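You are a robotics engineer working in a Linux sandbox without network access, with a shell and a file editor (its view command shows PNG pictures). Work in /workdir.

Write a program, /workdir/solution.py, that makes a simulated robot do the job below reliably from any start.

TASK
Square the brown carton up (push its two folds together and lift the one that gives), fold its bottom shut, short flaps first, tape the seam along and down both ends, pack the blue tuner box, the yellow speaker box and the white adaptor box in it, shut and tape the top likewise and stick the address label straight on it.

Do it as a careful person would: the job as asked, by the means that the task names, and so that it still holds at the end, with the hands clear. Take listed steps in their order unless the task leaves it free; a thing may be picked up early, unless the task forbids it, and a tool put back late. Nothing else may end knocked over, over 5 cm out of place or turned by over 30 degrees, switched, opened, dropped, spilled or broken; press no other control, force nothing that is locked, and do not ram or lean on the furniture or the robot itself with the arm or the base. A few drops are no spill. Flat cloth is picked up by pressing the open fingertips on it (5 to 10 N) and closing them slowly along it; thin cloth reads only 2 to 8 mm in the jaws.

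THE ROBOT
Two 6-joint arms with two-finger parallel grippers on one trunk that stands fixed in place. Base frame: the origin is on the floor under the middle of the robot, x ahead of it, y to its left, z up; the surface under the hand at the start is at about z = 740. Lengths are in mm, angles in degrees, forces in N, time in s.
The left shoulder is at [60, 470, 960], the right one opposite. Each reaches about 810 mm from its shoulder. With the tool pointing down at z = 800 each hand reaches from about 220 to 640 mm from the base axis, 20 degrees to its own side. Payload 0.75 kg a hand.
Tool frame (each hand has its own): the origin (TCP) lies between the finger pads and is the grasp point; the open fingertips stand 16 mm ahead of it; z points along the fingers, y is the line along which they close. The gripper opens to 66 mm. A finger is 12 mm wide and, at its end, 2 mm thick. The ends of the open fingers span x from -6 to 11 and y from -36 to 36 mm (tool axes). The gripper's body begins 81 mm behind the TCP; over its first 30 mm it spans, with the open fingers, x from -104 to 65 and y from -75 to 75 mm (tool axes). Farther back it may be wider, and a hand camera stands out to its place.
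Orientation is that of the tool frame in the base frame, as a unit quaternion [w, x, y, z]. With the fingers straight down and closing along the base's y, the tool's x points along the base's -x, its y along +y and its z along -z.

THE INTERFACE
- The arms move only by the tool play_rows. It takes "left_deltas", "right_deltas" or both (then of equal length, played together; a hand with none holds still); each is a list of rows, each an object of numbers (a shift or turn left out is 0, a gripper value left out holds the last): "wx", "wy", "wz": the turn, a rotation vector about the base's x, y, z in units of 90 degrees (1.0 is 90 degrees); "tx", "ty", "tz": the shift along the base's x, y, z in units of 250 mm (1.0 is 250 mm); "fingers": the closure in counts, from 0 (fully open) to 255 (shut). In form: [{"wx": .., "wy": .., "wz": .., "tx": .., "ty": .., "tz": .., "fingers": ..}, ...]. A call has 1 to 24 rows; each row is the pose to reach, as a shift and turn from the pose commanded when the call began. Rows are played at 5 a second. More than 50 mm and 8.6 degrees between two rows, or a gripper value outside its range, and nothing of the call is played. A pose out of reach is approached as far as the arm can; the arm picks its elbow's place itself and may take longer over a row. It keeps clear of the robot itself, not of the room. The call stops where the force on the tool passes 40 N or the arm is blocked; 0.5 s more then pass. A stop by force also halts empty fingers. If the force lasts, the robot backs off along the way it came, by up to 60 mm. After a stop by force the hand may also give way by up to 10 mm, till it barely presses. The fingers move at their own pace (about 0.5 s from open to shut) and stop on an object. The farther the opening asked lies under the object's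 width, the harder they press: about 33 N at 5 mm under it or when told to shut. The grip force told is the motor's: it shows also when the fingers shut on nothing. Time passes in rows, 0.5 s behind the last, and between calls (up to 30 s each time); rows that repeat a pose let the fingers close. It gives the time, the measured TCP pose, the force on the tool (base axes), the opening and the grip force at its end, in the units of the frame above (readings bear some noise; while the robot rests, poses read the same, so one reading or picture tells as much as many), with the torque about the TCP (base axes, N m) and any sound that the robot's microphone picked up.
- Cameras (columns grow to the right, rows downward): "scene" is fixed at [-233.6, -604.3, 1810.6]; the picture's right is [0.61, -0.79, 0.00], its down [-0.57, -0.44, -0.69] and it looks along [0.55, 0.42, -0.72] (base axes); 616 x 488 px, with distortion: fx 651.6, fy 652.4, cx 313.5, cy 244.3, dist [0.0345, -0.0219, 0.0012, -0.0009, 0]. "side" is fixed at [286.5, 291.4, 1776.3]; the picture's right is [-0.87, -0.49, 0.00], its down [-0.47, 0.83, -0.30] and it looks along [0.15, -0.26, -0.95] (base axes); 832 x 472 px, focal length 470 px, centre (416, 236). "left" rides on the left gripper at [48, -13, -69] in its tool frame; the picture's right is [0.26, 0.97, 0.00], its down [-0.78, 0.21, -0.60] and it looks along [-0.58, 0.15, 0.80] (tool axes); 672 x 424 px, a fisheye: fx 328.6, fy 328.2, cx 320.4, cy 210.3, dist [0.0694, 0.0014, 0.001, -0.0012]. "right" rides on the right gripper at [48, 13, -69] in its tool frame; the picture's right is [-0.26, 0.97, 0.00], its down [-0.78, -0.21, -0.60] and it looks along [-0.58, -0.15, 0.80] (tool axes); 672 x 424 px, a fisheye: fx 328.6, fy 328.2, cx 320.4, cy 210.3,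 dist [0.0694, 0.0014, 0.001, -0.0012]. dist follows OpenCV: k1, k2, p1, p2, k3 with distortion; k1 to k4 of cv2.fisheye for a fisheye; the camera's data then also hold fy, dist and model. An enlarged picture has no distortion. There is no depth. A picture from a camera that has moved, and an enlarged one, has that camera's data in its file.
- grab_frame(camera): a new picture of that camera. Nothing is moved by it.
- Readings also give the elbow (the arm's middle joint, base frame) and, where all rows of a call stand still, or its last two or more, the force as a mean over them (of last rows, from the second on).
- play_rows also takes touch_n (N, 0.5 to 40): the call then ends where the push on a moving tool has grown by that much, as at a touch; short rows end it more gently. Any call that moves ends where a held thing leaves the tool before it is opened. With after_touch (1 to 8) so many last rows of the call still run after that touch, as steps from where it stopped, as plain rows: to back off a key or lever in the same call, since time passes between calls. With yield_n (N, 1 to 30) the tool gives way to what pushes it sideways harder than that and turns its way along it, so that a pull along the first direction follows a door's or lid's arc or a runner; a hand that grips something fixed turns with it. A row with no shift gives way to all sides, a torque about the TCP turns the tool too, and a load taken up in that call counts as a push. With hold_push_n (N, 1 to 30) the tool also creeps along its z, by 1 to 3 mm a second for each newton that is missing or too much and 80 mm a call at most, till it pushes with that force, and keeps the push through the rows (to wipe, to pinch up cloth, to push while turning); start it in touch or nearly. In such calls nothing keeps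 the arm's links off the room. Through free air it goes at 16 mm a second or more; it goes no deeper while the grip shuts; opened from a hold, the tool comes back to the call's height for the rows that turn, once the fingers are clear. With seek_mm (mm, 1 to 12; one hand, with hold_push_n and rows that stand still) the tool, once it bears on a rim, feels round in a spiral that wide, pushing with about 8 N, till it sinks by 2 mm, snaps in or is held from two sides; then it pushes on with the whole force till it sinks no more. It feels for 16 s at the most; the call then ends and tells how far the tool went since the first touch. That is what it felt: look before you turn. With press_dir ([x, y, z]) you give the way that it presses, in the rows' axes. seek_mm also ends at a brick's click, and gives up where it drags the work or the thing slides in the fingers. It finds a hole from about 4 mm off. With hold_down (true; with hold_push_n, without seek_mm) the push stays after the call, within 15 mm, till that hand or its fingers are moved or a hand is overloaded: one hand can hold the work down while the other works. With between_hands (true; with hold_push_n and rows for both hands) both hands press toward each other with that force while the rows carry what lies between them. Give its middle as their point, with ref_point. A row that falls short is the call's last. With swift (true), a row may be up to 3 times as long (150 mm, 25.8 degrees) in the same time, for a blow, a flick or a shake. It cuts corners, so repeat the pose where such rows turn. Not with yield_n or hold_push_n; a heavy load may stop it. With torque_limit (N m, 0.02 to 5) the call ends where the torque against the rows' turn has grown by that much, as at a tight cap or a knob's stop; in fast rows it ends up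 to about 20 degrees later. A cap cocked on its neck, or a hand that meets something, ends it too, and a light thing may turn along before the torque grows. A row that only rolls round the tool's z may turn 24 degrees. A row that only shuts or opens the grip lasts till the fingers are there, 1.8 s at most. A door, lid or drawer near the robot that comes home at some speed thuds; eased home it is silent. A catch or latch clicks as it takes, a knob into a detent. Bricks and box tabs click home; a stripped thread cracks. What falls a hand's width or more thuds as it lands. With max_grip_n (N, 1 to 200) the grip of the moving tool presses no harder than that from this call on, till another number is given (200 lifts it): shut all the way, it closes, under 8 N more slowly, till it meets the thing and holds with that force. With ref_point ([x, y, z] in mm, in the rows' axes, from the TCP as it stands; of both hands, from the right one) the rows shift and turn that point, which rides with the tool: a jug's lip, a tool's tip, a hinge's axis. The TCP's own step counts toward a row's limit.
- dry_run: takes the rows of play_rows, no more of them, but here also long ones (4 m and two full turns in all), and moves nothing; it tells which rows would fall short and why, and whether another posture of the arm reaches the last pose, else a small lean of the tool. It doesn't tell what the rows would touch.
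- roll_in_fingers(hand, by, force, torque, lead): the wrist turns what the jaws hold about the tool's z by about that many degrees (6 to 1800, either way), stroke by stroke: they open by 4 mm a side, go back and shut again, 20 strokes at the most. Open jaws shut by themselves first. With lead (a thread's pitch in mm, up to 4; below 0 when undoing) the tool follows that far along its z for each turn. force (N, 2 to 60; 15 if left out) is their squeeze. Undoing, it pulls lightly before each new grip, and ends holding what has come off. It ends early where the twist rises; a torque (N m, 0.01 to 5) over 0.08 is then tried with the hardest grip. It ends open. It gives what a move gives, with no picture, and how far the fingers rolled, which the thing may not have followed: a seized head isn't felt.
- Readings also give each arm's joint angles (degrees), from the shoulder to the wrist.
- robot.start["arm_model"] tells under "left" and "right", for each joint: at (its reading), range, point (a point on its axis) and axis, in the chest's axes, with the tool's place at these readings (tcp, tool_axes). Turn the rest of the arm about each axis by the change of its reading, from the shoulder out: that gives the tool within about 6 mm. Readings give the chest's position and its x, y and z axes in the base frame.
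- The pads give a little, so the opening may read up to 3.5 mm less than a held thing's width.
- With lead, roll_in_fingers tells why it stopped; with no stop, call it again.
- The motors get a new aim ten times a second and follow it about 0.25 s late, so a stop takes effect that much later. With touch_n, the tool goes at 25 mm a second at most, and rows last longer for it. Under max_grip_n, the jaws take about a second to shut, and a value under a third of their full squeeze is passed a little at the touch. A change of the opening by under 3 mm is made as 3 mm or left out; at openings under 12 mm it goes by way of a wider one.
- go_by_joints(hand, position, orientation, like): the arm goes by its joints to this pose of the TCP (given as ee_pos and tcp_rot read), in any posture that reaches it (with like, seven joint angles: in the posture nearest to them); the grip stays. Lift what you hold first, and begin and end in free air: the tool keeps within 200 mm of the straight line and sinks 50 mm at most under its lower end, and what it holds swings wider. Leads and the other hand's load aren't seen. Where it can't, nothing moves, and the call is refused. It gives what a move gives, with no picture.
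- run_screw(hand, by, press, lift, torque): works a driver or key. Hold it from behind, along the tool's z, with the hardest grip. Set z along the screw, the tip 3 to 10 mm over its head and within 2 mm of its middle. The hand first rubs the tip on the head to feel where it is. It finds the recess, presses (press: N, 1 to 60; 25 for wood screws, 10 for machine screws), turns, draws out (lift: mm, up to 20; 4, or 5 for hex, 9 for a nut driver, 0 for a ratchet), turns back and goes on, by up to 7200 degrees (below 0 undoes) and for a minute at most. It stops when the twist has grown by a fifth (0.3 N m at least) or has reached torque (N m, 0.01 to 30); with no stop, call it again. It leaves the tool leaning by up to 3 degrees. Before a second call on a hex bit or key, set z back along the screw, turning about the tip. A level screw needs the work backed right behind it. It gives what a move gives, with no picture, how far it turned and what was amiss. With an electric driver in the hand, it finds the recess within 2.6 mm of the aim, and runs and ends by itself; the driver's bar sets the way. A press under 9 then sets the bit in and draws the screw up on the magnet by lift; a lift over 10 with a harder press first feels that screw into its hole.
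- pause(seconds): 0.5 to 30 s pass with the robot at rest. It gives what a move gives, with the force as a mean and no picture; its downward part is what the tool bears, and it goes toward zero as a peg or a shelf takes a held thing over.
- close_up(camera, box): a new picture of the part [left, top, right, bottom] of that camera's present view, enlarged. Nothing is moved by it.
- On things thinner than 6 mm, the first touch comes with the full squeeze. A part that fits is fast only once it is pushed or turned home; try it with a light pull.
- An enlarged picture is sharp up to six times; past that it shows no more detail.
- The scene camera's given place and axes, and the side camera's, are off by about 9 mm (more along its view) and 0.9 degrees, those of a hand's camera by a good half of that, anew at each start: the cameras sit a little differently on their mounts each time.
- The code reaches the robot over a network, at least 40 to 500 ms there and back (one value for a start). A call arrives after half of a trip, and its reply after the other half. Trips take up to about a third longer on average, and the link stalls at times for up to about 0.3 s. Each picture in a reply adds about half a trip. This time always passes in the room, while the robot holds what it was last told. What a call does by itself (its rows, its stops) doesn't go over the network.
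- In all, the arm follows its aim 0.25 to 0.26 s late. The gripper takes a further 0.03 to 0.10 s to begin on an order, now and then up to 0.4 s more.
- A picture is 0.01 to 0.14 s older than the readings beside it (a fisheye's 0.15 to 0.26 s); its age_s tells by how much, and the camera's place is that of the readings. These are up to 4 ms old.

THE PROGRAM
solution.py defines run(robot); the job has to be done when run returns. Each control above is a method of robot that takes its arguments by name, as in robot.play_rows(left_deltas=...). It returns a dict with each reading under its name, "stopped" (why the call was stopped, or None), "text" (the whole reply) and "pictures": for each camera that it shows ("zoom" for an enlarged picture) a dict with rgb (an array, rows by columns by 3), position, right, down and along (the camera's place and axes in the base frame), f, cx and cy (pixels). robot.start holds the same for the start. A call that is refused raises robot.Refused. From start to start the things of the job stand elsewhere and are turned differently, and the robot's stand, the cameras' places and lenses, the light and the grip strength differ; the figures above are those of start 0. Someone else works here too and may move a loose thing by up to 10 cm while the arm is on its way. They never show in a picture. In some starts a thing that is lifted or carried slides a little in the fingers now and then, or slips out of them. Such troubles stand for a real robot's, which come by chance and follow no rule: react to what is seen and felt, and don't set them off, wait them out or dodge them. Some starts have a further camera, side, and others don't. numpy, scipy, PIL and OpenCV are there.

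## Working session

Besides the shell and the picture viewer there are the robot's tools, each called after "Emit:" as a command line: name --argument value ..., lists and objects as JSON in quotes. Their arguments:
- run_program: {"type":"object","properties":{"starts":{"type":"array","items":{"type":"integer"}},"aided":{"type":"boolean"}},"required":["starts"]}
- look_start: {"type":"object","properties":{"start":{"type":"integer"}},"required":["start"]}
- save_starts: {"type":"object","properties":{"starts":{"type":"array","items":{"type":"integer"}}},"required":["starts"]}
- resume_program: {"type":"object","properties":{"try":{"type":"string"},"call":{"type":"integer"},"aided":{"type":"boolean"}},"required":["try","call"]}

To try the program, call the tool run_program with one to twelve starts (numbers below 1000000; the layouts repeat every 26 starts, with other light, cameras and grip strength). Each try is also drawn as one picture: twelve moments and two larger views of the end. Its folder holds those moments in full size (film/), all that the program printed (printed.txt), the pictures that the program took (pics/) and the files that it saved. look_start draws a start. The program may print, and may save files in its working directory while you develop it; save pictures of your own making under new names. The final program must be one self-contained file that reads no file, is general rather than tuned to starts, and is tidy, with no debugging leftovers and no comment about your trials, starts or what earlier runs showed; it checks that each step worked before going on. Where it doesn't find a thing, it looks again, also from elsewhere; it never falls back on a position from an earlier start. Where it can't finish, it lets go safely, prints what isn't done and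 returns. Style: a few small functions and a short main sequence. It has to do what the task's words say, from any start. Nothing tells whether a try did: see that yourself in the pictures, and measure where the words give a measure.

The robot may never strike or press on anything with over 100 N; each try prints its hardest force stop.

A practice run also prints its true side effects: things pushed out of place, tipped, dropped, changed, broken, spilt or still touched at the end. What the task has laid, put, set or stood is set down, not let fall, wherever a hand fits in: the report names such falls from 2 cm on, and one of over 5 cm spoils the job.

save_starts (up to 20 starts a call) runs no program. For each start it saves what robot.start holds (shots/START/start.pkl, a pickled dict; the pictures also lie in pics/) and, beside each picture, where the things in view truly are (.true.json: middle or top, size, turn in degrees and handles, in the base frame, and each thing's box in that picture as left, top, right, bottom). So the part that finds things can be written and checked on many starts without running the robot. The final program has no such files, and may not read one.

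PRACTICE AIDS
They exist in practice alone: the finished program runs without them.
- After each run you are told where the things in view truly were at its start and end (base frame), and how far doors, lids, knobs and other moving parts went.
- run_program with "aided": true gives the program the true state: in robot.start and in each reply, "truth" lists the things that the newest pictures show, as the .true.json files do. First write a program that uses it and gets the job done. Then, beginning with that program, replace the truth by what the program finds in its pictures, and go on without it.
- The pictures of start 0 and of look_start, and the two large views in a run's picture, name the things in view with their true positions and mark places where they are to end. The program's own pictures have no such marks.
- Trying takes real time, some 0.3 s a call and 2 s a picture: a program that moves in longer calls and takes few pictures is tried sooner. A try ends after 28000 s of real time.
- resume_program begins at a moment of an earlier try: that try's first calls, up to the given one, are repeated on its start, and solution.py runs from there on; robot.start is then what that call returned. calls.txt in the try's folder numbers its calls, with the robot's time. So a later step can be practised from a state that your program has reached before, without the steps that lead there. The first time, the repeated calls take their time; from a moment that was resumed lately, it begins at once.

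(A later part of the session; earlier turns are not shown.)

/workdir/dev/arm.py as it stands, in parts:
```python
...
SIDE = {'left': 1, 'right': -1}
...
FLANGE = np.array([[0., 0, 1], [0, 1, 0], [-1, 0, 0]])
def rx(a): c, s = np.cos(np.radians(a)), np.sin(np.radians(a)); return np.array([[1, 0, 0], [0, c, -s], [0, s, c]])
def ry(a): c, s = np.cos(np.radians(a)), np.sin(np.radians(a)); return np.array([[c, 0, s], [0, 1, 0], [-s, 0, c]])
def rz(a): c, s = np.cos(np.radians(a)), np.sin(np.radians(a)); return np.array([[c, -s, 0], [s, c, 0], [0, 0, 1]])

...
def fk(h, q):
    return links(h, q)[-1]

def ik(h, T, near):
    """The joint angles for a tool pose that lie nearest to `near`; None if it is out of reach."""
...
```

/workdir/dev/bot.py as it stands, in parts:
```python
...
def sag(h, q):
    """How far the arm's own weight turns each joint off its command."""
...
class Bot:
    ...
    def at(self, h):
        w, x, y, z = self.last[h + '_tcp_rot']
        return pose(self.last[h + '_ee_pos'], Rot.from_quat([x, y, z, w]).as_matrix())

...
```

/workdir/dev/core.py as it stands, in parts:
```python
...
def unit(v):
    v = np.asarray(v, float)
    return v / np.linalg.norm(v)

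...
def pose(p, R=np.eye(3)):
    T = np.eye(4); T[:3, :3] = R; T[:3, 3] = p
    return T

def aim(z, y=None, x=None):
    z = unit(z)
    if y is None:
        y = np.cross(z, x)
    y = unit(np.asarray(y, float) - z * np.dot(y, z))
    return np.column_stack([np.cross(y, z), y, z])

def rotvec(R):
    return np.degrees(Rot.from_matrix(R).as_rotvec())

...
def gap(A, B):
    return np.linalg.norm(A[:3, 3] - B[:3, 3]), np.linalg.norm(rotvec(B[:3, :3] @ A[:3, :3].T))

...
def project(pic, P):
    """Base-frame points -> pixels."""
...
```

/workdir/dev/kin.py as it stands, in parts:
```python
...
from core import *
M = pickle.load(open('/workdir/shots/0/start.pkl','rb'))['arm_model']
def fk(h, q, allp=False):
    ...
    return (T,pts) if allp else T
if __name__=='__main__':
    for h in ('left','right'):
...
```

View /tmp/m.png

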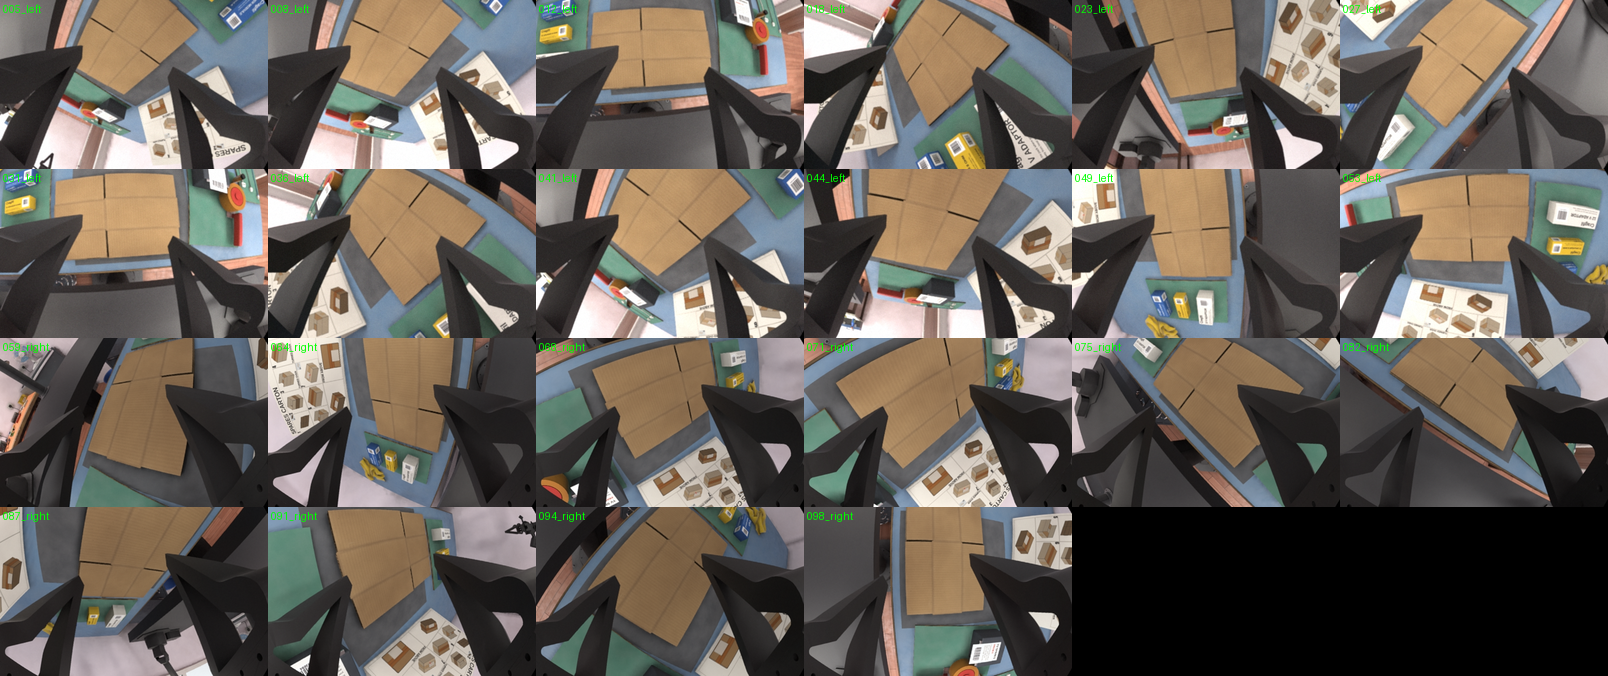

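```bash
cd /workdir/dev; cat >> core.py <<'E'

def sample(img, uv):
    uv = np.asarray(uv, np.float32); flat = uv.reshape(-1, 2); n = len(flat)
    flat = np.pad(flat, ((0, -n % 1000), (0, 0))).reshape(-1, 1000, 2)
    out = cv2.remap(img, flat[..., 0], flat[..., 1], cv2.INTER_LINEAR)
    return out.reshape(-1, *img.shape[2:])[:n].reshape(*uv.shape[:-1], *img.shape[2:])

def put(T, P):
    return np.asarray(P, float) @ T[:3, :3].T + T[:3, 3]

def flat_view(pic, T, us, vs):
    """The picture as it lies on the x-y plane of frame T."""
    U, V = np.meshgrid(us, vs, indexing='ij')
    P = put(T, np.stack([U, V, 0 * U], -1).reshape(-1, 3))
    return sample(pic['rgb'], project(pic, P)).reshape(*U.shape, 3)
E
cat > v1.py <<'E'
import pickle,sys
from arm import *
log,things=pickle.load(open('/workdir/runs/008_start7/cal.pkl','rb'))
c=things['brown carton']; C=pose([*c['centre'][:2],752],rz(c['yaw']+90))
ims=[]
for k in (2,6,11,13,20,23):
    pic=log[k][4]
    im=flat_view(pic,C,np.arange(180,-180,-1.),np.arange(180,-360,-1.)).copy()
    for x in (-136,-51,51,136): cv2.line(im,(60,180-x),(470,180-x),(255,0,0),1)
    for y in (120,-50,-290): cv2.line(im,(180-y,44),(180-y,316),(255,0,0),1)
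    ims.append(im)
cv2.imwrite('/tmp/m.png',np.vstack([np.hstack(ims[:3]),np.hstack(ims[3:])])[:,:,::-1])
E
python3 v1.py
```

```text
(no output)
```

View /tmp/m.png

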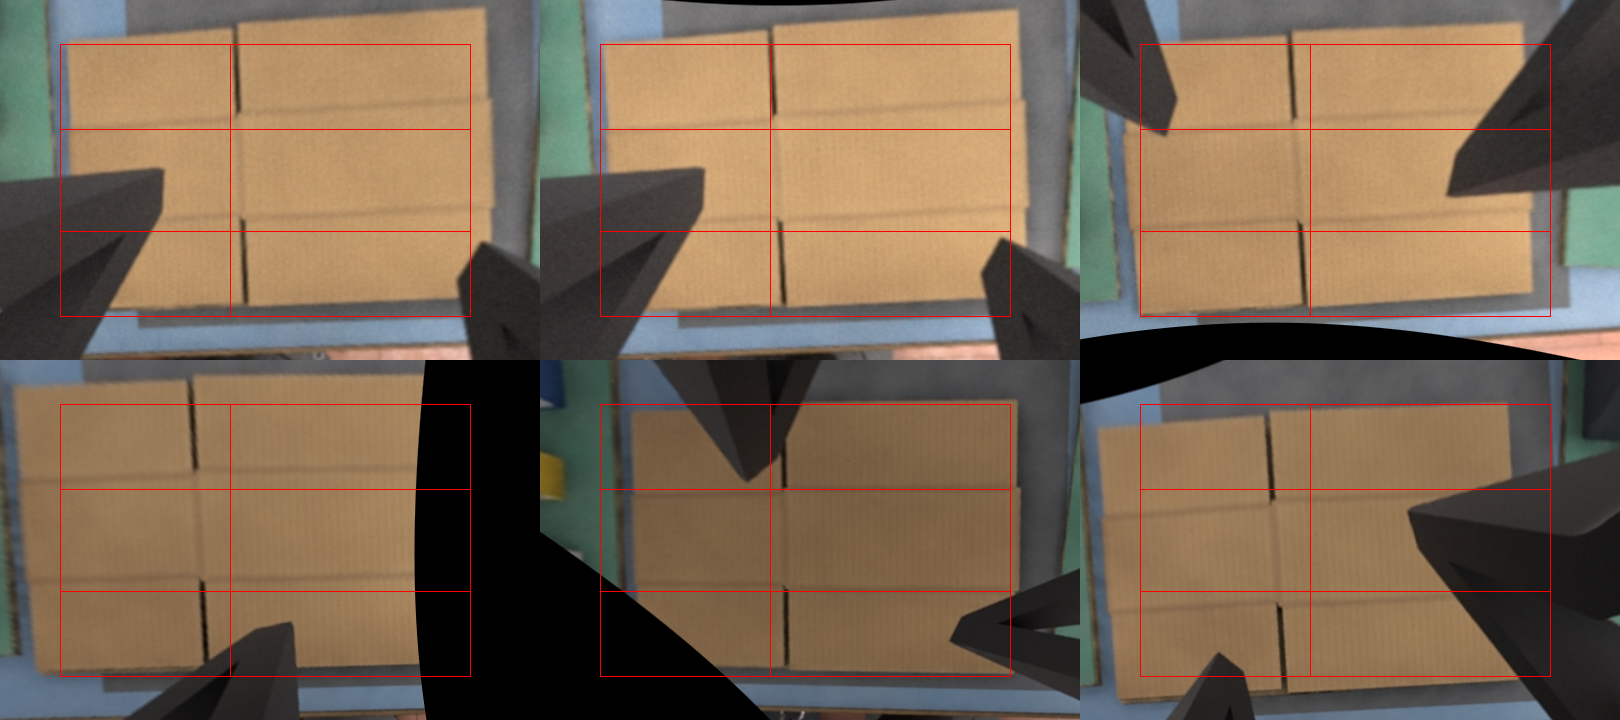

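```bash
cd /workdir/dev; cat > see.py <<'E'
from arm import *
from scipy.optimize import least_squares

def cam_pose(pic):
    u, _, v = np.linalg.svd(np.column_stack([pic['right'], pic['down'], pic['along']]))
    return pose(pic['position'], u @ v)

def placed(pic, T):
    return dict(pic, position=T[:3, 3], right=T[:3, 0], down=T[:3, 1], along=T[:3, 2])

def nudge(x):
    return pose(x[:3], Rot.from_rotvec(np.radians(x[3:6])).as_matrix())

def chroma(rgb):
    l = np.log(rgb.astype(np.float32) + 8)
    return np.stack([l[..., 0] - l[..., 1], l[..., 1] - l[..., 2]], -1)

def dots(a, b, step):
    """Points along the edge a-b, each with the edge's direction."""
    a, b = np.asarray(a, float), np.asarray(b, float); n = max(2, int(np.linalg.norm(b - a) / step))
    return np.array([np.r_[a + (b - a) * (i + 0.5) / n, unit(b - a)] for i in range(n)])
E
cat > pnp.py <<'E'
import pickle,sys
from see import *
def brown(rgb):
    c=chroma(cv2.GaussianBlur(rgb,(0,0),0.8)); return c
def outline():
    z=lambda y: 14.0 if y<-50 else 14-(y+50)/170*6
    E=[]
    def add(a,b,kind): 
        d=dots(a,b,8); E.append(np.c_[d,np.full(len(d),kind)])
    return E,add
def model(g):
    E,add=outline()
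    fl,fs,yl,yr=g
    # counter-clockwise seen from above: inside on the left. kind 0 step, 1 dark line
    add([fl,-285,12],[fl,-56,15],0); add([fs,-44,14],[fs,115,9],0)
    add([-fs,115,9],[-fs,-44,14],0); add([-fl,-56,15],[-fl,-285,12],0)
    add([125,yl,8],[55,yl,8],0); add([-55,yl,8],[-125,yl,8],0)
    add([-125,yr,12],[-55,yr,12],0); add([55,yr,12],[125,yr,12],0)
    add([55,-50,14],[128,-50,14],1); add([-55,-50,14],[-128,-50,14],1)
    return np.vstack(E)
def solve(pic,C,g=(135.5,131.5,117.5,-287.5),show=None):
    T0=cam_pose(pic); ch=brown(pic['rgb']); lum=np.log(cv2.GaussianBlur(pic['rgb'],(0,0),0.8).astype(np.float32).mean(2)+8)
    Cz=C@pose([0,0,12]); us=np.arange(-220,220,3.); vs=np.arange(-390,220,3.)
    v=flat_view(pic,Cz,us,vs); cv=chroma(v)
    m=(np.abs(cv[...,0]-.22)<.12)&(np.abs(cv[...,1]-.38)<.18); ref=np.median(cv[m],0)
    S=np.exp(-(((ch-ref)/[.12,.2])**2).sum(-1)).astype(np.float32)
    fing=(lum<np.median(np.log(v[m].mean(-1)+8))-0.85)&(np.abs(ch).max(-1)<.2)
    n,lab=cv2.connectedComponents(cv2.morphologyEx(fing.astype(np.uint8),cv2.MORPH_OPEN,np.ones((5,5))))
    fing=cv2.dilate(np.isin(lab,[k for k in set(lab[-30])|set(lab[300]) if k]).astype(np.uint8),np.ones((9,9)))
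    ok=(1-fing).astype(np.float32); ok[:3]=0; ok[:,:3]=0; ok[:,-3:]=0
    U,V=np.meshgrid(us,vs,indexing='ij'); uv=project(pic,put(Cz,np.stack([U,V,0*U],-1).reshape(-1,3)))
    sv=((sample(S,uv)-.4)*sample(ok,uv)).reshape(U.shape)
    best=None
    for a in np.arange(-8,8.1,1):
        k=cv2.warpAffine(sv,cv2.getRotationMatrix2D((len(vs)/2,len(us)/2),a,1),sv.shape[::-1])
        r=cv2.boxFilter(k,-1,(137,90),borderType=cv2.BORDER_CONSTANT); i,j=np.unravel_index(r.argmax(),r.shape)
        if best is None or r[i,j]>best[0]: best=(r[i,j],a,i,j)
    _,a,i,j=best; M=cv2.invertAffineTransform(cv2.getRotationMatrix2D((len(vs)/2,len(us)/2),a,1)); j,i=M@[j,i,1]
    Cs=C@pose([us[0]+3*i,vs[0]+3*j,0],rz(-a))@pose([0,85,0])
    T=C@np.linalg.inv(Cs)@T0
    E=model(g); P=put(C,E[:,:3]); Q=put(C,E[:,:3]+E[:,3:6])
    for rad in (18,12,7,4,3):
        p=project(placed(pic,T),P); t=project(placed(pic,T),Q)-p; t/=np.linalg.norm(t,axis=1)[:,None]; nrm=np.c_[-t[:,1],t[:,0]]
        s=np.arange(-rad-3,rad+3.01,.5); uv=p[:,None]+nrm[:,None]*s[:,None]
        a=sample(S,uv); l=sample(lum,uv); o=sample(ok,uv)
        c3=sample(ch,uv); 
        dc=np.linalg.norm(c3[:,8:-4]-c3[:,4:-8],axis=-1)
        step=dc*np.clip(a[:,:-12]-a[:,12:],0,1); line=(np.minimum(l[:,:-12],l[:,12:])-l[:,6:-6])*.5
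        r=np.where(E[:,6:7]==0,step,line)*o[:,:-12]*o[:,12:]; k=r.argmax(1); good=(r.max(1)>.05)&(k>0)&(k<r.shape[1]-1)
        kk=np.clip(k,1,r.shape[1]-2); I=np.arange(len(k)); d=(r[I,kk-1]-r[I,kk+1])/(2*(r[I,kk-1]-2*r[I,kk]+r[I,kk+1])-1e-9)
        tgt=(p+nrm*(s[6:-6][k]+.5*np.clip(d,-1,1))[:,None])[good]; N=nrm[good]
        f=lambda x:((project(placed(pic,T@nudge(x)),P[good])-tgt)*N).sum(1)
        sol=least_squares(lambda x:np.r_[f(x),x/[20,20,20,3,3,3]*(rad>5)],np.zeros(6),loss='cauchy',f_scale=max(.5,rad/5)); res=f(sol.x); T=T@nudge(sol.x)
    inl=np.abs(res)<1.2
    return T,P[good][inl],tgt[inl],N[inl],np.nonzero(good)[0][inl],res[inl].std()
if __name__=='__main__':
  for s in (0,1,7):
    log,things=pickle.load(open(f'/workdir/runs/008_start{s}/cal.pkl','rb'))
    c=things['brown carton']; C=pose([*c['centre'][:2],740],rz(c['yaw']+90)); out=[]
    for h,q,A,drag,pic,F,Tq in log:
        T,P,tgt,N,idx,sd=solve(pic,C); T0=cam_pose(pic)
        D=T@np.linalg.inv(T0); At=D@A
        if s==7: print(h[0],q.round(),len(P),'%.2f'%sd,'dTCP',At[:3,3]-A[:3,3],'rot(tool)',A[:3,:3].T@rotvec(D[:3,:3]))
        out.append((h,q,A,drag,{k:v for k,v in pic.items() if k!='rgb'},F,Tq,T,idx,tgt,N))
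    pickle.dump((out,C),open(f'pnp{s}.pkl','wb'))
E
python3 pnp.py; python3 -c "
import pickle,json
for s in range(0,26,3):
  r=pickle.load(open(f'/workdir/shots/{s}/start.pkl','rb'))
  print(r['chest position'],r['chest axes'][0],list(r['pictures']),r['pictures']['left']['rgb'].shape,r['pictures']['left']['f'],r['pictures']['left'].get('model'),r['pictures']['scene']['rgb'].shape,r['pictures']['scene']['position'])"
```

```text
l [ 40.   7.  84.  11.  82. -28.] 98 0.28 dTCP [ 6.  -3.7 -3.7] rot(tool) [ 2.8 -1.1  3.2]
l [ 54.   7.  83.  -3.  80. -17.] 89 0.19 dTCP [ 6.6 -1.6 -3.2] rot(tool) [ 3.1 -0.5  3.1]
l [  79.   13.   76.  -36.   73. -109.] 104 0.32 dTCP [ 9.1  4.8 -6.8] rot(tool) [-0.8 -3.4  2.6]
l [  6.   8. 130.  69.  71. -17.] 126 0.32 dTCP [16.8 -0.9  0.8] rot(tool) [ 2.5 -0.2  2.5]
l [ 48.  33.  38.  -3. 104. -64.] 107 0.28 dTCP [-2.5 -1.6 -8. ] rot(tool) [ 0.9 -2.4  3.8]
l [  74.   -8.  117.  -38.   32. -145.] 98 0.38 dTCP [11.   5.9 -4.1] rot(tool) [-1.6 -1.3  1.1]
l [  75.   26.   56.  -31.   82. -119.] 106 0.39 dTCP [ 5.3  6.5 -9.5] rot(tool) [-1.6 -2.7  3.1]
l [ 20.  10. 113.  58.  66.  10.] 104 0.39 dTCP [14.9  1.4  0.2] rot(tool) [2.7 1.4 2.1]
l [ 37.  33.  55.  16.  96. -27.] 98 0.34 dTCP [-4.9 -5.2  1. ] rot(tool) [ 1.2 -1.1  3.4]
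l [ 46.  18.  86.   6.  64. -42.] 90 0.20 dTCP [ 3.3 -3.8 -1.4] rot(tool) [ 2.  -1.3  2.5]
l [ 69.  23.  59.  -5.  78. 138.] 92 0.36 dTCP [ 4.8  4.6 -4.6] rot(tool) [-2.2  1.4  2.8]
l [53. 22. 61. 10. 94. 37.] 123 0.43 dTCP [13.7  2.4 -0.6] rot(tool) [2.8 3.1 3.7]
r [ 14.  56.  46.  62. 102.  93.] 96 0.44 dTCP [ -9.  -12.4   1.9] rot(tool) [ 0.5  3.  -2.6]
r [ 77.   2.  97. -32.  76. -19.] 92 0.26 dTCP [ 5.  -9.2 -9.8] rot(tool) [-3.   1.3  1. ]
r [ 30.  -6. 115.  36.  63.  14.] 109 0.34 dTCP [8.3 0.8 3.6] rot(tool) [-2.   2.8  1.1]
r [ 44.  -8. 136.  49.  26.   5.] 97 0.33 dTCP [ 8.2 -0.1  3.4] rot(tool) [-1.7  2.3  2.1]
r [ 41.  -9. 120.  34.  31. 148.] 105 0.28 dTCP [ 2.7 -6.9 -8.8] rot(tool) [ 2.  -0.3  1.9]
r [  96.   23.   82.  -53.   75. -127.] 95 0.41 dTCP [ 23.3 -17.3   1.1] rot(tool) [-0.3 -4.4  1.5]
r [ 30.  56.  19.  20. 109. -86.] 87 0.25 dTCP [ -9.4 -10.1  -2.2] rot(tool) [-1.9 -2.5 -1.1]
r [  5.  12. 117.  54.  75. -32.] 141 0.52 dTCP [6.2 4.5 7.2] rot(tool) [-3.7 -0.2 -0.1]
r [ 28.   3. 111.  47.  61.  40.] 90 0.30 dTCP [11.3 -2.8  2.7] rot(tool) [-0.8  3.8  1.2]
r [ 57.  -6.  98.   8.  56. 127.] 84 0.29 dTCP [13.1 -4.6 -2.9] rot(tool) [ 3.4 -0.4  1.5]
r [ 99.  29.  75. -58.  90. -84.] 97 0.33 dTCP [ 20.1 -20.8   5.6] rot(tool) [-2.7 -4.   0.4]
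r [ 92.  17. 106. -67.  61. -86.] 110 0.40 dTCP [ 19.3 -19.3  -1.9] rot(tool) [-2.5 -2.3  1.6]
[0.0, 0.1, 960.2] [1.0, 0.0004, 0.0] ['scene', 'right', 'left', 'side'] (424, 672, 3) 328.6 fisheye (488, 616, 3) [-233.6 -604.3 1810.6]
[0.1, -0.1, 960.2] [1.0, 0.0, 0.0] ['scene', 'right', 'left', 'side'] (424, 672, 3) 328.6 fisheye (488, 616, 3) [ 260.5 -697.4 1420.5]
[0.0, 0.0, 960.0] [1.0, 0.0, 0.0] ['scene', 'right', 'left', 'side'] (424, 672, 3) 328.6 fisheye (488, 616, 3) [ 822.4  437.5 1614.7]
[-0.1, 0.1, 960.0] [1.0, 0.0004, 0.0] ['scene', 'right', 'left', 'side'] (424, 672, 3) 328.6 fisheye (488, 616, 3) [ 196.8 -555.6 1437.5]
[0.0, -0.2, 960.0] [1.0, 0.0004, 0.0] ['scene', 'right', 'left', 'side'] (424, 672, 3) 328.6 fisheye (488, 616, 3) [ 154.4 -589.1 1439.2]
[0.2, 0.1, 959.9] [1.0, 0.0, 0.0] ['scene', 'right', 'left', 'side'] (424, 672, 3) 328.6 fisheye (488, 616, 3) [ 372.3 -840.  1857.4]
[0.0, 0.2, 960.0] [1.0, 0.0004, 0.0] ['scene', 'right', 'left', 'side'] (424, 672, 3) 328.6 fisheye (488, 616, 3) [   3.   715.2 1357.9]
[0.0, 0.1, 959.9] [1.0, 0.0004, 0.0] ['scene', 'right', 'left', 'side'] (424, 672, 3) 328.6 fisheye (488, 616, 3) [ 729.5 -595.6 1537.4]
[0.1, 0.1, 960.2] [1.0, 0.0, 0.0] ['scene', 'right', 'left', 'side'] (424, 672, 3) 328.6 fisheye (488, 616, 3) [ 696.2  640.5 1464.9]
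```

```bash
cd /workdir/dev; cat > cal1.py <<'E'
import pickle,sys
from see import *
from pnp import model
from bot import sag
np.set_printoptions(precision=2)
def fkx(h,q,geo):
    m=-SIDE[h]
    B=pose([60.,470*SIDE[h],960])@nudge(np.r_[geo[:5],0])
    T=B@pose([0,0,0],rz(m*q[0])@ry(q[1]))@pose([59.6,geo[7],300+geo[5]],ry(q[2]-90))@pose([300+geo[6],0,0],rx(m*q[3])@ry(q[4])@rx(m*q[5]))@pose([199.8,0,0],FLANGE)
    return T
blocks={'off':(6,3),'cam':(6,[3,3,3,.5,.5,.5]),'flex':(4,2),'lashg':(4,1),'lashd':(6,1),'base':(5,[5,5,5,1,1]),'len':(3,3),'scale':(6,.02),'sin':(12,1)}
def run(s,use,show=False):
    out,C=pickle.load(open(f'pnp{s}.pkl','rb'))
    idx={};n=7;sig=[2,2,1,2,2,2,2]
    for h in SIDE:
        for u in use: idx[h,u]=slice(n,n+blocks[u][0]); n+=blocks[u][0]; sig+=list(np.broadcast_to(blocks[u][1],blocks[u][0]))
    sig=np.array(sig,float); SG=[sag(o[0],o[1]) for o in out]
    def cams(x):
        for (h,q,A,drag,pic,F,Tq,T,ii,tgt,N),sg in zip(out,SG):
            g=lambda u:x[idx[h,u]] if u in use else np.zeros(blocks[u][0])
            qq=q+g('off')+np.r_[0,g('flex')*sg[1:5],0]+np.r_[0,g('lashg')*np.tanh(sg[1:5]/.02),0]+g('lashd')*drag+g('scale')*q+g('sin')[:6]*np.sin(np.radians(q))+g('sin')[6:]*np.cos(np.radians(q))
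            yield fkx(h,qq,np.r_[g('base'),g('len')])@np.linalg.inv(fk(h,q))@cam_pose(pic)@nudge(g('cam'))
    def f(x):
        E=model(np.array([135.5,131.5,117.5,-287.5])+x[3:7]); P=put(C@pose([x[0],x[1],0],rz(x[2])),E[:,:3]); r=[]
        for o,T in zip(out,cams(x)): r.append(((project(placed(o[4],T),P[np.minimum(o[8],len(P)-1)])-o[9])*o[10]).sum(1))
        return np.concatenate(r+[x/sig*2])
    import pnp
    so=least_squares(f,np.zeros(n),max_nfev=12); x=so.x
    print(s,'+'.join(use),'rms px %.2f'%so.fun[:-n].std(), 'C',x[:7])
    if show:
        for k,v in idx.items(): print('    ',k,x[v])
if __name__=='__main__':
    import see, pnp
    def dots_fixed(a,b,step):
        a,b=np.asarray(a,float),np.asarray(b,float); key=len(cnt)%10; cnt.append(0)
        n=N0[key]; return np.array([np.r_[a+(b-a)*(i+.5)/n,unit(b-a)] for i in range(n)])
    N0=[]; od=pnp.dots
    pnp.dots=lambda a,b,s:(N0.append(len(od(a,b,s))),od(a,b,s))[1]; model((135.5,131.5,117.5,-287.5)); cnt=[]; pnp.dots=dots_fixed
    for use in sys.argv[2:]:
        for s in sys.argv[1].split(','): run(s,use.rstrip('!').split('+'),use.endswith('!'))
E
time python3 cal1.py 1,7 off+cam off+cam+flex off+cam+lashg off+cam+lashd off+cam+base off+cam+len off+cam+scale off+cam+sin
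```

```text
1 off+cam rms px 0.89 C [-1.49  5.32 -0.05  3.8   4.69  2.92 -4.2 ]
7 off+cam rms px 0.64 C [ 1.48  1.55 -0.28  3.16  3.8   1.22 -1.86]
1 off+cam+flex rms px 0.82 C [-1.51  5.8  -0.14  4.02  4.89  3.67 -4.48]
7 off+cam+flex rms px 0.56 C [-0.24  2.94 -0.17  3.22  3.92  1.25 -1.99]
1 off+cam+lashg rms px 0.87 C [-1.6   5.5  -0.01  3.94  4.8   3.02 -4.39]
7 off+cam+lashg rms px 0.63 C [ 1.74  1.77 -0.33  3.07  3.74  1.13 -1.72]
1 off+cam+lashd rms px 0.79 C [-2.55  7.06  0.01  3.78  4.79  3.24 -4.13]
7 off+cam+lashd rms px 0.58 C [-0.46  1.94 -0.19  2.61  3.36  0.78 -1.  ]
1 off+cam+base rms px 0.81 C [-0.06  0.96  0.07  3.26  4.76  3.1  -3.01]
7 off+cam+base rms px 0.50 C [-0.65  0.33  0.1   2.9   3.86  1.73 -2.17]
1 off+cam+len rms px 0.85 C [-1.79  9.1   0.17  3.85  4.67  3.22 -4.44]
7 off+cam+len rms px 0.58 C [-3.43  1.5   0.02  2.56  3.06  0.43 -1.43]
1 off+cam+scale rms px 0.79 C [-5.04  8.93  0.33  3.24  4.14  2.48 -3.01]
7 off+cam+scale rms px 0.51 C [-1.74  4.32 -0.05  2.61  3.38  0.66 -1.01]
1 off+cam+sin rms px 0.67 C [-4.72  8.05  0.23  3.18  3.96  2.24 -2.94]
7 off+cam+sin rms px 0.48 C [-2.47  3.92 -0.08  2.75  3.52  0.94 -1.23]
real	0m31.127s
user	0m44.278s
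sys	0m0.064s
```

```bash
cd /workdir/dev; cat > see.py <<'E'
from arm import *
from scipy.optimize import least_squares

TABLE = 740.0
CUBE = np.array([[x, y, z] for x in (-1, 1) for y in (-1, 1) for z in (-1, 1)], float)
EDGES = [(i, i | b) for i in range(8) for b in (1, 2, 4) if not i & b]
FLAP = 86.5

def block(centre, size, R=np.eye(3)):
    return (CUBE * np.asarray(size) / 2) @ R.T + centre

def carton(wall=90.0, bottom=(0, 0, 0, 0), top=(0, 0, 0, 0)):
    """Corners of the twelve panels. x runs from bottom to top, y along the seam, z from front to back wall.
    Flap angles are given front, left, back, right."""
    lean = 170 * np.array([0, -np.cos(np.radians(wall)), np.sin(np.radians(wall))])
    ring = [np.array([0, -120., -85]), np.array([0, 120., -85])]
    ring += [ring[1] + lean, ring[0] + lean]
    out = []
    for i in range(4):
        a, b = ring[i], ring[(i + 1) % 4]
        along = unit(b - a); inward = np.cross(X, along)
        mid, width, half = (a + b) / 2 - 2 * inward, np.linalg.norm(b - a), (50.7, 46.7)[i % 2]
        out.append(block(mid, [2 * half, width, 4], np.column_stack([X, along, inward])))
        for end, angle in ((-1, bottom[i]), (1, top[i])):
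            d = end * X * np.cos(np.radians(angle)) + inward * np.sin(np.radians(angle))
            out.append(block(mid + end * half * X + d * FLAP / 2, [FLAP, width - 6, 4], np.column_stack([d, along, np.cross(d, along)])))
    return np.array(out)

def cam_pose(pic):
    u, _, v = np.linalg.svd(np.column_stack([pic['right'], pic['down'], pic['along']]))
    return pose(pic['position'], u @ v)

def placed(pic, T):
    return dict(pic, position=T[:3, 3], right=T[:3, 0], down=T[:3, 1], along=T[:3, 2])

def nudge(x):
    return pose(x[:3], Rot.from_rotvec(np.radians(x[3:6])).as_matrix())

def chroma(rgb):
    l = np.log(rgb.astype(np.float32) + 8)
    return np.stack([l[..., 0] - l[..., 1], l[..., 1] - l[..., 2]], -1)

def paint(pic, solids, scale=1):
    """Mask of these blocks in the picture."""
    mask = np.zeros(np.multiply(pic['rgb'].shape[:2], scale), np.uint8)
    s = np.linspace(0, 1, 7)[:-1, None]
    for c in solids:
        for face in ((0, 1, 3, 2), (4, 5, 7, 6), (0, 1, 5, 4), (2, 3, 7, 6), (0, 2, 6, 4), (1, 3, 7, 5)):
            P = np.vstack([c[a] + (c[b] - c[a]) * s for a, b in zip(face, face[1:] + face[:1])])
            cv2.fillPoly(mask, [np.round(np.clip((project(pic, P) + 0.5) * scale - 0.5, -3e4, 3e4) * 8).astype(np.int32)], 1, shift=3)
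    return mask

def outline(pic, solids, step=8):
    """Points on the blocks' common outline: weights over their corners, pixels and outward normals."""
    corners = solids.reshape(-1, 3); rows = []
    for k in range(len(solids)):
        for i, j in EDGES:
            i, j = 8 * k + i, 8 * k + j; n = int(np.linalg.norm(corners[i] - corners[j]) / step)
            rows += [(i, j, (m + 0.5) / n) for m in range(n)]
    i, j, s = map(np.array, zip(*rows))
    W = np.zeros((len(s), len(corners))); W[np.arange(len(s)), i] = 1 - s; W[np.arange(len(s)), j] = s
    P = W @ corners; p = project(pic, P)
    t = project(pic, P + 0.01 * (corners[j] - corners[i])) - p
    n = np.c_[-t[:, 1], t[:, 0]] / (np.linalg.norm(t, axis=1)[:, None] + 1e-9)
    mask = paint(pic, solids, 3).astype(np.float32)
    inside = lambda d: sample(mask, (p + d * n + 0.5) * 3 - 0.5)
    n *= np.where(inside(2) > inside(-2), -1, 1)[:, None]
    keep = (inside(0.7) < 0.3) & (inside(3) < 0.1) & (inside(-1.5) > 0.9)
    return W[keep], p[keep], n[keep]
E
cat > pnp.py <<'E'
import pickle,sys
from see import *
def prep(pic,C):
    T0=cam_pose(pic); g=cv2.GaussianBlur(pic['rgb'],(0,0),0.7); ch=chroma(g); lum=np.log(g.astype(np.float32).mean(2)+8)
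    Cz=C@pose([0,0,-77]); us=np.arange(-220,220,3.); vs=np.arange(-390,220,3.)
    v=flat_view(pic,Cz,us,vs); cv=chroma(v)
    m=(np.abs(cv[...,0]-.22)<.12)&(np.abs(cv[...,1]-.38)<.18); ref=np.median(cv[m],0)
    S=np.exp(-(((ch-ref)/[.12,.2])**2).sum(-1)).astype(np.float32)
    fing=(lum<np.median(np.log(v[m].mean(-1)+8))-0.85)&(np.abs(ch).max(-1)<.2)
    n,lab=cv2.connectedComponents(cv2.morphologyEx(fing.astype(np.uint8),cv2.MORPH_OPEN,np.ones((5,5))))
    fing=cv2.dilate(np.isin(lab,[k for k in set(lab[-30])|set(lab[300]) if k]).astype(np.uint8),np.ones((9,9)))
    ok=(1-fing).astype(np.float32); ok[:3]=0; ok[:,:3]=0; ok[:,-3:]=0
    U,V=np.meshgrid(us,vs,indexing='ij'); uv=project(pic,put(Cz,np.stack([U,V,0*U],-1).reshape(-1,3)))
    sv=((sample(S,uv)-.4)*sample(ok,uv)).reshape(U.shape)
    best=None
    for a in np.arange(-8,8.1,1):
        k=cv2.warpAffine(sv,cv2.getRotationMatrix2D((len(vs)/2,len(us)/2),a,1),sv.shape[::-1])
        r=cv2.boxFilter(k,-1,(137,90),borderType=cv2.BORDER_CONSTANT); i,j=np.unravel_index(r.argmax(),r.shape)
        if best is None or r[i,j]>best[0]: best=(r[i,j],a,i,j)
    _,a,i,j=best; M=cv2.invertAffineTransform(cv2.getRotationMatrix2D((len(vs)/2,len(us)/2),a,1)); j,i=M@[j,i,1]
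    Cs=C@pose([us[0]+3*i,vs[0]+3*j,0],rz(-a))@pose([0,85,0])
    return C@np.linalg.inv(Cs)@T0,S,g.astype(np.float32),ok
def solve(pic,C):
    T,S,g,ok=prep(pic,C); solids=put(C,carton(2.0)); lin=(g/255)**2.2
    for rad in (18,12,7,4,3):
        W,p,nrm=outline(placed(pic,T),solids); P=W@solids.reshape(-1,3)
        s=np.arange(-rad-3,rad+3.01,.5); uv=p[:,None]+nrm[:,None]*s[:,None]
        a=sample(S,uv); o=sample(ok,uv); c3=sample(g,uv)
        r=np.linalg.norm(c3[:,8:-4]-c3[:,4:-8],axis=-1)*np.clip(a[:,:-12]-a[:,12:],0,1)*o[:,:-12]*o[:,12:]
        k=r.argmax(1); good=(r.max(1)>6)&(k>0)&(k<r.shape[1]-1)
        kk=np.clip(k,1,r.shape[1]-2); I=np.arange(len(k)); d=(r[I,kk-1]-r[I,kk+1])/(2*(r[I,kk-1]-2*r[I,kk]+r[I,kk+1])-1e-9)
        tgt=(p+nrm*(s[6:-6][k]+.5*np.clip(d,-1,1))[:,None])[good]; N=nrm[good]
        f=lambda x:((project(placed(pic,T@nudge(x)),P[good])-tgt)*N).sum(1)
        sol=least_squares(lambda x:np.r_[f(x),x/[20,20,20,3,3,3]*(rad>5)],np.zeros(6),loss='cauchy',f_scale=max(.5,rad/5)); res=f(sol.x); T=T@nudge(sol.x)
    inl=np.abs(res)<1.2
    return T,W[good][inl],tgt[inl],N[inl],res[inl].std()
if __name__=='__main__':
  for s in (0,1,7):
    log,things=pickle.load(open(f'/workdir/runs/008_start{s}/cal.pkl','rb'))
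    c=things['brown carton']; C=pose([*c['centre'][:2],829],rz(c['yaw']+90)); out=[]
    for h,q,A,drag,pic,F,Tq in log:
        T,W,tgt,N,sd=solve(pic,C)
        out.append((h,ik(h,A,q),A,drag,{k:v for k,v in pic.items() if k!='rgb'},F,Tq,T,W,tgt,N)); print(len(W),'%.2f'%sd,end='; ')
    print()
    pickle.dump((out,C),open(f'pnp{s}.pkl','wb'))
E
python3 pnp.py
python3 - <<'E'
s=open('cal1.py').read()
s=s.replace("from pnp import model\n","").replace("    import pnp\n","")
s=s.replace("""        E=model(np.array([135.5,131.5,117.5,-287.5])+x[3:7]); P=put(C@pose([x[0],x[1],0],rz(x[2])),E[:,:3]); r=[]""","""        P=put(C@pose([x[0],x[1],x[4]],rz(x[2])),carton(2.0).reshape(-1,3)*[1+x[5]/137,1,1]); r=[]""")
s=s.replace("P[np.minimum(o[8],len(P)-1)])-o[9])*o[10]).sum(1))","o[8]@P)-o[9])*o[10]).sum(1)+x[3])").replace("sig=[2,2,1,2,2,2,2]","sig=[2,2,1,2,.01,2,2]")
i=s.index("    import see, pnp"); j=s.index("    for use in sys.argv")
open('cal1.py','w').write(s[:i]+s[j:])
E
time python3 cal1.py 0,1,7 off+cam off+cam+flex off+cam+lashg off+cam+lashd off+cam+base off+cam+len off+cam+scale off+cam+sin
```

```text
152 0.23; 133 0.31; 187 0.21; 144 0.42; 127 0.30; 144 0.44; 145 0.43; 97 0.21; 110 0.26; 183 0.39; 107 0.23; 139 0.28; 127 0.24; 188 0.44; 124 0.28; 118 0.29; 169 0.21; 179 0.32; 127 0.27; 136 0.26; 157 0.24; 145 0.41; 128 0.27; 96 0.19; 
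163 0.20; 125 0.30; 132 0.27; 175 0.22; 142 0.42; 119 0.25; 130 0.24; 114 0.25; 163 0.28; 121 0.41; 105 0.45; 119 0.31; 115 0.30; 119 0.25; 168 0.19; 140 0.22; 128 0.25; 188 0.31; 123 0.32; 151 0.32; 104 0.24; 104 0.43; 149 0.32; 186 0.29; 
157 0.27; 156 0.32; 186 0.30; 145 0.39; 117 0.27; 141 0.24; 167 0.33; 125 0.34; 133 0.30; 102 0.20; 161 0.28; 169 0.37; 199 0.47; 125 0.23; 201 0.28; 157 0.31; 143 0.26; 101 0.27; 120 0.20; 157 0.30; 168 0.36; 171 0.28; 127 0.32; 122 0.29; 
0 off+cam rms px 0.54 C [-1.87 -0.46 -0.58 -0.17  0.   -0.87  0.  ]
1 off+cam rms px 1.06 C [-0.21  3.71  0.05  0.23 -0.   -0.71  0.  ]
7 off+cam rms px 0.75 C [-0.12 -0.29 -0.35 -0.82 -0.    0.03  0.  ]
0 off+cam+flex rms px 0.51 C [-0.83 -0.62 -0.61 -0.1   0.   -0.88 -0.  ]
1 off+cam+flex rms px 1.01 C [ 1.64  3.55 -0.15  0.57  0.   -0.93  0.  ]
7 off+cam+flex rms px 0.68 C [-0.28 -0.27 -0.41 -0.76  0.    0.05 -0.  ]
0 off+cam+lashg rms px 0.53 C [-1.32 -0.15 -0.57 -0.13  0.   -0.9   0.  ]
1 off+cam+lashg rms px 1.06 C [-0.28  3.58  0.07  0.24 -0.   -0.71  0.  ]
7 off+cam+lashg rms px 0.73 C [ 0.32  0.07 -0.44 -0.71  0.   -0.03 -0.  ]
0 off+cam+lashd rms px 0.50 C [-1.38 -0.42 -0.59 -0.09 -0.   -0.91 -0.  ]
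1 off+cam+lashd rms px 0.98 C [-1.48  5.37  0.07  0.31  0.   -0.8  -0.  ]
7 off+cam+lashd rms px 0.70 C [-1.41 -0.57 -0.3  -1.12  0.    0.14 -0.  ]
0 off+cam+base rms px 0.52 C [-0.12  0.16 -0.58 -0.14  0.   -0.66 -0.  ]
1 off+cam+base rms px 1.04 C [ 0.81  0.95 -0.09  0.32 -0.   -0.77  0.  ]
7 off+cam+base rms px 0.73 C [-0.54 -0.07 -0.14 -0.62 -0.   -0.48 -0.  ]
0 off+cam+len rms px 0.52 C [-0.54 -0.39 -0.72 -0.18  0.   -0.74 -0.  ]
1 off+cam+len rms px 1.05 C [ 0.72  4.21 -0.25  0.32 -0.   -0.82 -0.  ]
7 off+cam+len rms px 0.72 C [-2.75 -0.8  -0.43 -0.98  0.   -0.09  0.  ]
0 off+cam+scale rms px 0.48 C [ 0.05 -0.61 -0.57 -0.26  0.   -0.82 -0.  ]
1 off+cam+scale rms px 0.99 C [-0.35  5.54  0.13  0.71  0.   -0.91 -0.  ]
7 off+cam+scale rms px 0.67 C [-0.94 -0.96 -0.32 -0.83  0.    0.08 -0.  ]
0 off+cam+sin rms px 0.47 C [ 0.35 -0.7  -0.52 -0.28 -0.   -0.79  0.  ]
1 off+cam+sin rms px 0.92 C [-0.39  5.86  0.06  0.58  0.   -0.9   0.  ]
7 off+cam+sin rms px 0.58 C [-1.44 -1.61 -0.42 -1.09  0.    0.18 -0.  ]
real	0m42.744s
user	1m2.480s
sys	0m0.112s
```

```bash
cd /workdir/dev; python3 - <<'E'
s=open('cal1.py').read()
s=s.replace("    if show:\n","    if show:\n        print('   ',np.round([np.sqrt((r**2).mean()) for r in np.split(so.fun[:-n],np.cumsum([len(o[9]) for o in out])[:-1])],1))\n")
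open('cal1.py','w').write(s)
E
time python3 cal1.py 0,1,7 'off+cam+flex+lashd!'
```

```text
0 off+cam+flex+lashd rms px 0.47 C [-1.12  0.29 -0.55  0.04  0.   -0.94 -0.  ]
    [0.3 0.6 0.3 0.8 0.5 0.8 0.6 0.4 0.4 0.6 0.4 0.4 0.3 0.5 0.6 0.4 0.2 0.4 0.4 0.4 0.3 0.4 0.4 0.5]
     ('left', 'off') [ 1.18  0.6   0.07 -2.99 -0.83 -0.4 ]
     ('left', 'cam') [-5.15 -1.51  4.5   0.37  0.03  0.28]
     ('left', 'flex') [ 0.09 -0.98 -0.49 -0.33]
     ('left', 'lashd') [ 0.03 -0.04  0.01 -0.01 -0.   -0.03]
     ('right', 'off') [-0.22  0.13 -0.33  0.26  0.68  2.07]
     ('right', 'cam') [-5.16 -3.8   6.13  0.06 -0.1   0.19]
     ('right', 'flex') [-0.    0.44 -0.41  0.55]
     ('right', 'lashd') [-0.03 -0.03 -0.01  0.01  0.02  0.02]
1 off+cam+flex+lashd rms px 0.93 C [ 0.7   5.07 -0.08  0.53  0.   -0.95  0.  ]
    [0.4 0.7 0.7 0.5 0.8 0.5 0.8 1.8 0.3 0.8 3.9 1.  0.6 0.3 0.3 0.3 0.3 0.4 0.3 0.4 0.5 0.4 0.6 0.4]
     ('left', 'off') [ 0.96  2.27 -1.03 -4.59  1.68 -2.92]
     ('left', 'cam') [-3.7   8.21  6.37 -0.14  0.11  0.19]
     ('left', 'flex') [-0.27 -0.94 -1.46 -0.39]
     ('left', 'lashd') [-0.13 -0.06  0.03 -0.09  0.1   0.2 ]
     ('right', 'off') [-0.1   0.89 -1.11  1.39 -0.77 -1.4 ]
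     ('right', 'cam') [ 4.78  0.67  2.46 -0.44  0.49  0.09]
     ('right', 'flex') [-0.26  0.78 -0.64 -1.48]
     ('right', 'lashd') [-0.03  0.02  0.02 -0.04 -0.01  0.02]
7 off+cam+flex+lashd rms px 0.64 C [-0.52  0.36 -0.41 -1.02  0.    0.12 -0.  ]
    [0.3 0.4 0.4 0.8 0.4 0.5 0.4 0.7 0.5 0.3 0.4 0.4 1.3 0.7 0.7 0.6 0.6 0.7 1.  1.  0.6 0.5 0.4 0.4]
     ('left', 'off') [-0.8   0.19  0.34  2.44  0.13 -4.35]
     ('left', 'cam') [ 0.68  5.27  1.6   0.46 -0.08  0.06]
     ('left', 'flex') [ 0.02 -0.52 -0.09 -0.23]
     ('left', 'lashd') [-0.01  0.08  0.06 -0.03  0.03  0.03]
     ('right', 'off') [-1.26  0.24  0.46  2.16  2.48 -0.72]
     ('right', 'cam') [ 5.9   0.03  2.28  0.06 -0.1  -0.01]
     ('right', 'flex') [ 0.06 -1.77 -0.29  1.9 ]
     ('right', 'lashd') [-0.04  0.01 -0.07 -0.06  0.03  0.  ]
real	0m6.997s
user	0m9.699s
sys	0m0.064s
```

```bash
cd /workdir/dev; cat >> see.py <<'E'

MOUNT = {h: pose([48, -13 * s, -69], aim([-0.58, 0.15 * s, 0.80], x=[0.26 * s, 0.97, 0])) for h, s in SIDE.items()}

def fingers(T, gap=66.0, margin=0.0):
    """The two fingers as blocks."""
    out = []
    for s in (1, -1):
        y = gap / 2
        c = [[x, s * b, z] for xs, z, ys in (((-30, 27), -50, (y + 4, y + 25)), ((-6, 8), 17, (y, y + 3))) for x in xs for b in ys]
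        c = np.array(c, float); c += margin * np.sign(c - np.repeat([c[:4].mean(0), c[4:].mean(0)], 4, 0)) + margin * np.outer([0] * 4 + [1] * 4, Z)
        out.append(put(T, c))
    return np.array(out)
E
cat > design.py <<'E'
import pickle
from see import *
from bot import sag
st=pickle.load(open('/workdir/shots/0/start.pkl','rb'))
for h in SIDE:
    w,x,y,z=st[h+'_tcp_rot']; A=pose(st[h+'_ee_pos'],Rot.from_quat([x,y,z,w]).as_matrix()); print(gap(A@MOUNT[h],cam_pose(st['pictures'][h])))
h='right'; pic=st['pictures'][h]; rng=np.random.default_rng(0)
Cs=[pose([430,-25,829]),pose([470,150,829]),pose([390,70,829])]
sig=np.r_[1.5,1.5,1.5,3,3,3, 4,4,4,.4,.4,.4, .7,.7,.7,.7, 10,10,1]
def true_q(q,x): return q+x[:6]+np.r_[0,x[12:16]*sag(h,q)[1:5],0]
def info(q,C):
    T=fk(h,q); p=placed(pic,T@MOUNT[h]); S=put(C,carton(2.0)); W,uv,n=outline(p,S,16)
    ok=(uv[:,0]>5)&(uv[:,0]<667)&(uv[:,1]>5)&(uv[:,1]<419)&(sample(paint(p,fingers(T,66,4)),uv)==0)
    P=(W@carton(2.0).reshape(-1,3))[ok]; n=n[ok]
    if ok.sum()<45: return None
    f=lambda x:(project(placed(pic,fk(h,true_q(q,x))@MOUNT[h]@nudge(x[6:12])),put(C@pose([x[16],x[17],0],rz(x[18])),P))*n).sum(1)
    f0=f(np.zeros(19)); J=np.array([(f(d)-f0)/.01 for d in np.eye(19)*.01]).T
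    return J.T@J/1.5**2
cand=[]
while len(cand)<260:
    c=np.array([430,-20,745.]); eye=np.array([rng.uniform(130,600),rng.uniform(-380,-130),rng.uniform(980,1250)])
    a=rng.uniform(0,2*np.pi); R=aim(unit(c-eye),x=[np.cos(a),np.sin(a),0])@ry(rng.uniform(15,40))@rx(rng.uniform(-10,10))
    T=pose(eye-R@MOUNT[h][:3,3],R); q=ik(h,T,np.array([20,0,90,0,70,0.]))
    if q is None or not (18<q[4]<112 and abs(q[3])<110 and abs(q[5])<150 and 28<q[2]<145 and q[1]<60 and T[2,3]>930 and T[1,3]<-110 and T[0,3]<600): continue
    if max(put(T,[[-110,0,-120],[0,76,-80],[0,-76,-80]])[:,1])>-70: continue
    q=q.round(); I=[info(q,C) for C in Cs]
    if all(i is not None for i in I): cand.append((q,I))
work=[]
while len(work)<40:
    z=unit([rng.uniform(-.3,1),rng.uniform(-.3,1),-rng.uniform(0,1)]); a=rng.uniform(0,6.3)
    q=ik(h,pose([rng.uniform(280,560),rng.uniform(-350,50),rng.uniform(760,950)],aim(z,x=[np.cos(a),np.sin(a),.1])),np.array([20,0,90,0,70,0.]))
    if q is not None: work.append(q)
G=np.zeros((19,19))
for q in work:
    g=lambda x:put(fk(h,true_q(q,x)),[[0,0,0],[60,0,0]]).ravel()-np.tile([x[16],x[17],0],2)*0
    J=np.array([(g(d)-g(np.zeros(19)))/.01 for d in np.eye(19)*.01]).T; G+=J.T@J/len(work)/2
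sig[16:]=2,2,.3
cost=lambda sel:np.mean([np.trace(G@np.linalg.inv(np.diag(1/sig**2)+sum(cand[k][1][c] for k in sel))) for c in range(3)])**.5
for n in (4,5,6):
    sel=[]
    for i in range(n): sel.append(min(range(len(cand)),key=lambda k:cost(sel+[k])))
    for it in range(2):
        for i in range(n): sel[i]=min(range(len(cand)),key=lambda k:cost(sel[:i]+[k]+sel[i+1:]))
    print(n,cost(sel))
    for k in sel: print('   ',cand[k][0].astype(int).tolist(),fk(h,cand[k][0])[:3,3])
E
time python3 design.py
```

```text
(np.float64(1.2751074814094707), np.float64(0.3105956528700018))
(np.float64(0.657321204159754), np.float64(0.330485575260653))
4 2.306342711657062
    [28, -7, 102, 44, 85, 45] [ 283.2 -194.7 1094.7]
    [45, 15, 69, 8, 90, 17] [ 361.5 -129.1 1068.9]
    [96, -13, 133, -86, 71, -61] [ 216.  -151.8 1071.8]
    [3, 5, 135, 99, 57, 81] [ 419.2 -285.4  957.3]
5 1.9522507055601737
    [1, 42, 77, 73, 98, 67] [ 511.7 -272.9  960.5]
    [45, 7, 95, 16, 66, 8] [ 330.  -128.8  999.6]
    [105, -2, 143, -82, 86, 10] [ 192.4 -201.5 1000.5]
    [3, 5, 135, 99, 57, 81] [ 419.2 -285.4  957.3]
    [28, -38, 130, 14, 49, -110] [ 297.1 -302.6 1071.8]
6 1.7753191148990983
    [74, -7, 128, -27, 32, 87] [ 210.  -121.4  942.4]
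    [45, 7, 95, 16, 66, 8] [ 330.  -128.8  999.6]
    [94, -26, 145, -70, 57, -26] [ 199.5 -207.8 1007.4]
    [-1, 3, 143, 85, 66, -20] [ 338.4 -293.   931.5]
    [19, -32, 123, 27, 80, -6] [ 241.9 -312.9 1064.9]
    [1, 42, 77, 73, 98, 67] [ 511.7 -272.9  960.5]
real	0m11.565s
user	0m11.527s
sys	0m0.140s
```

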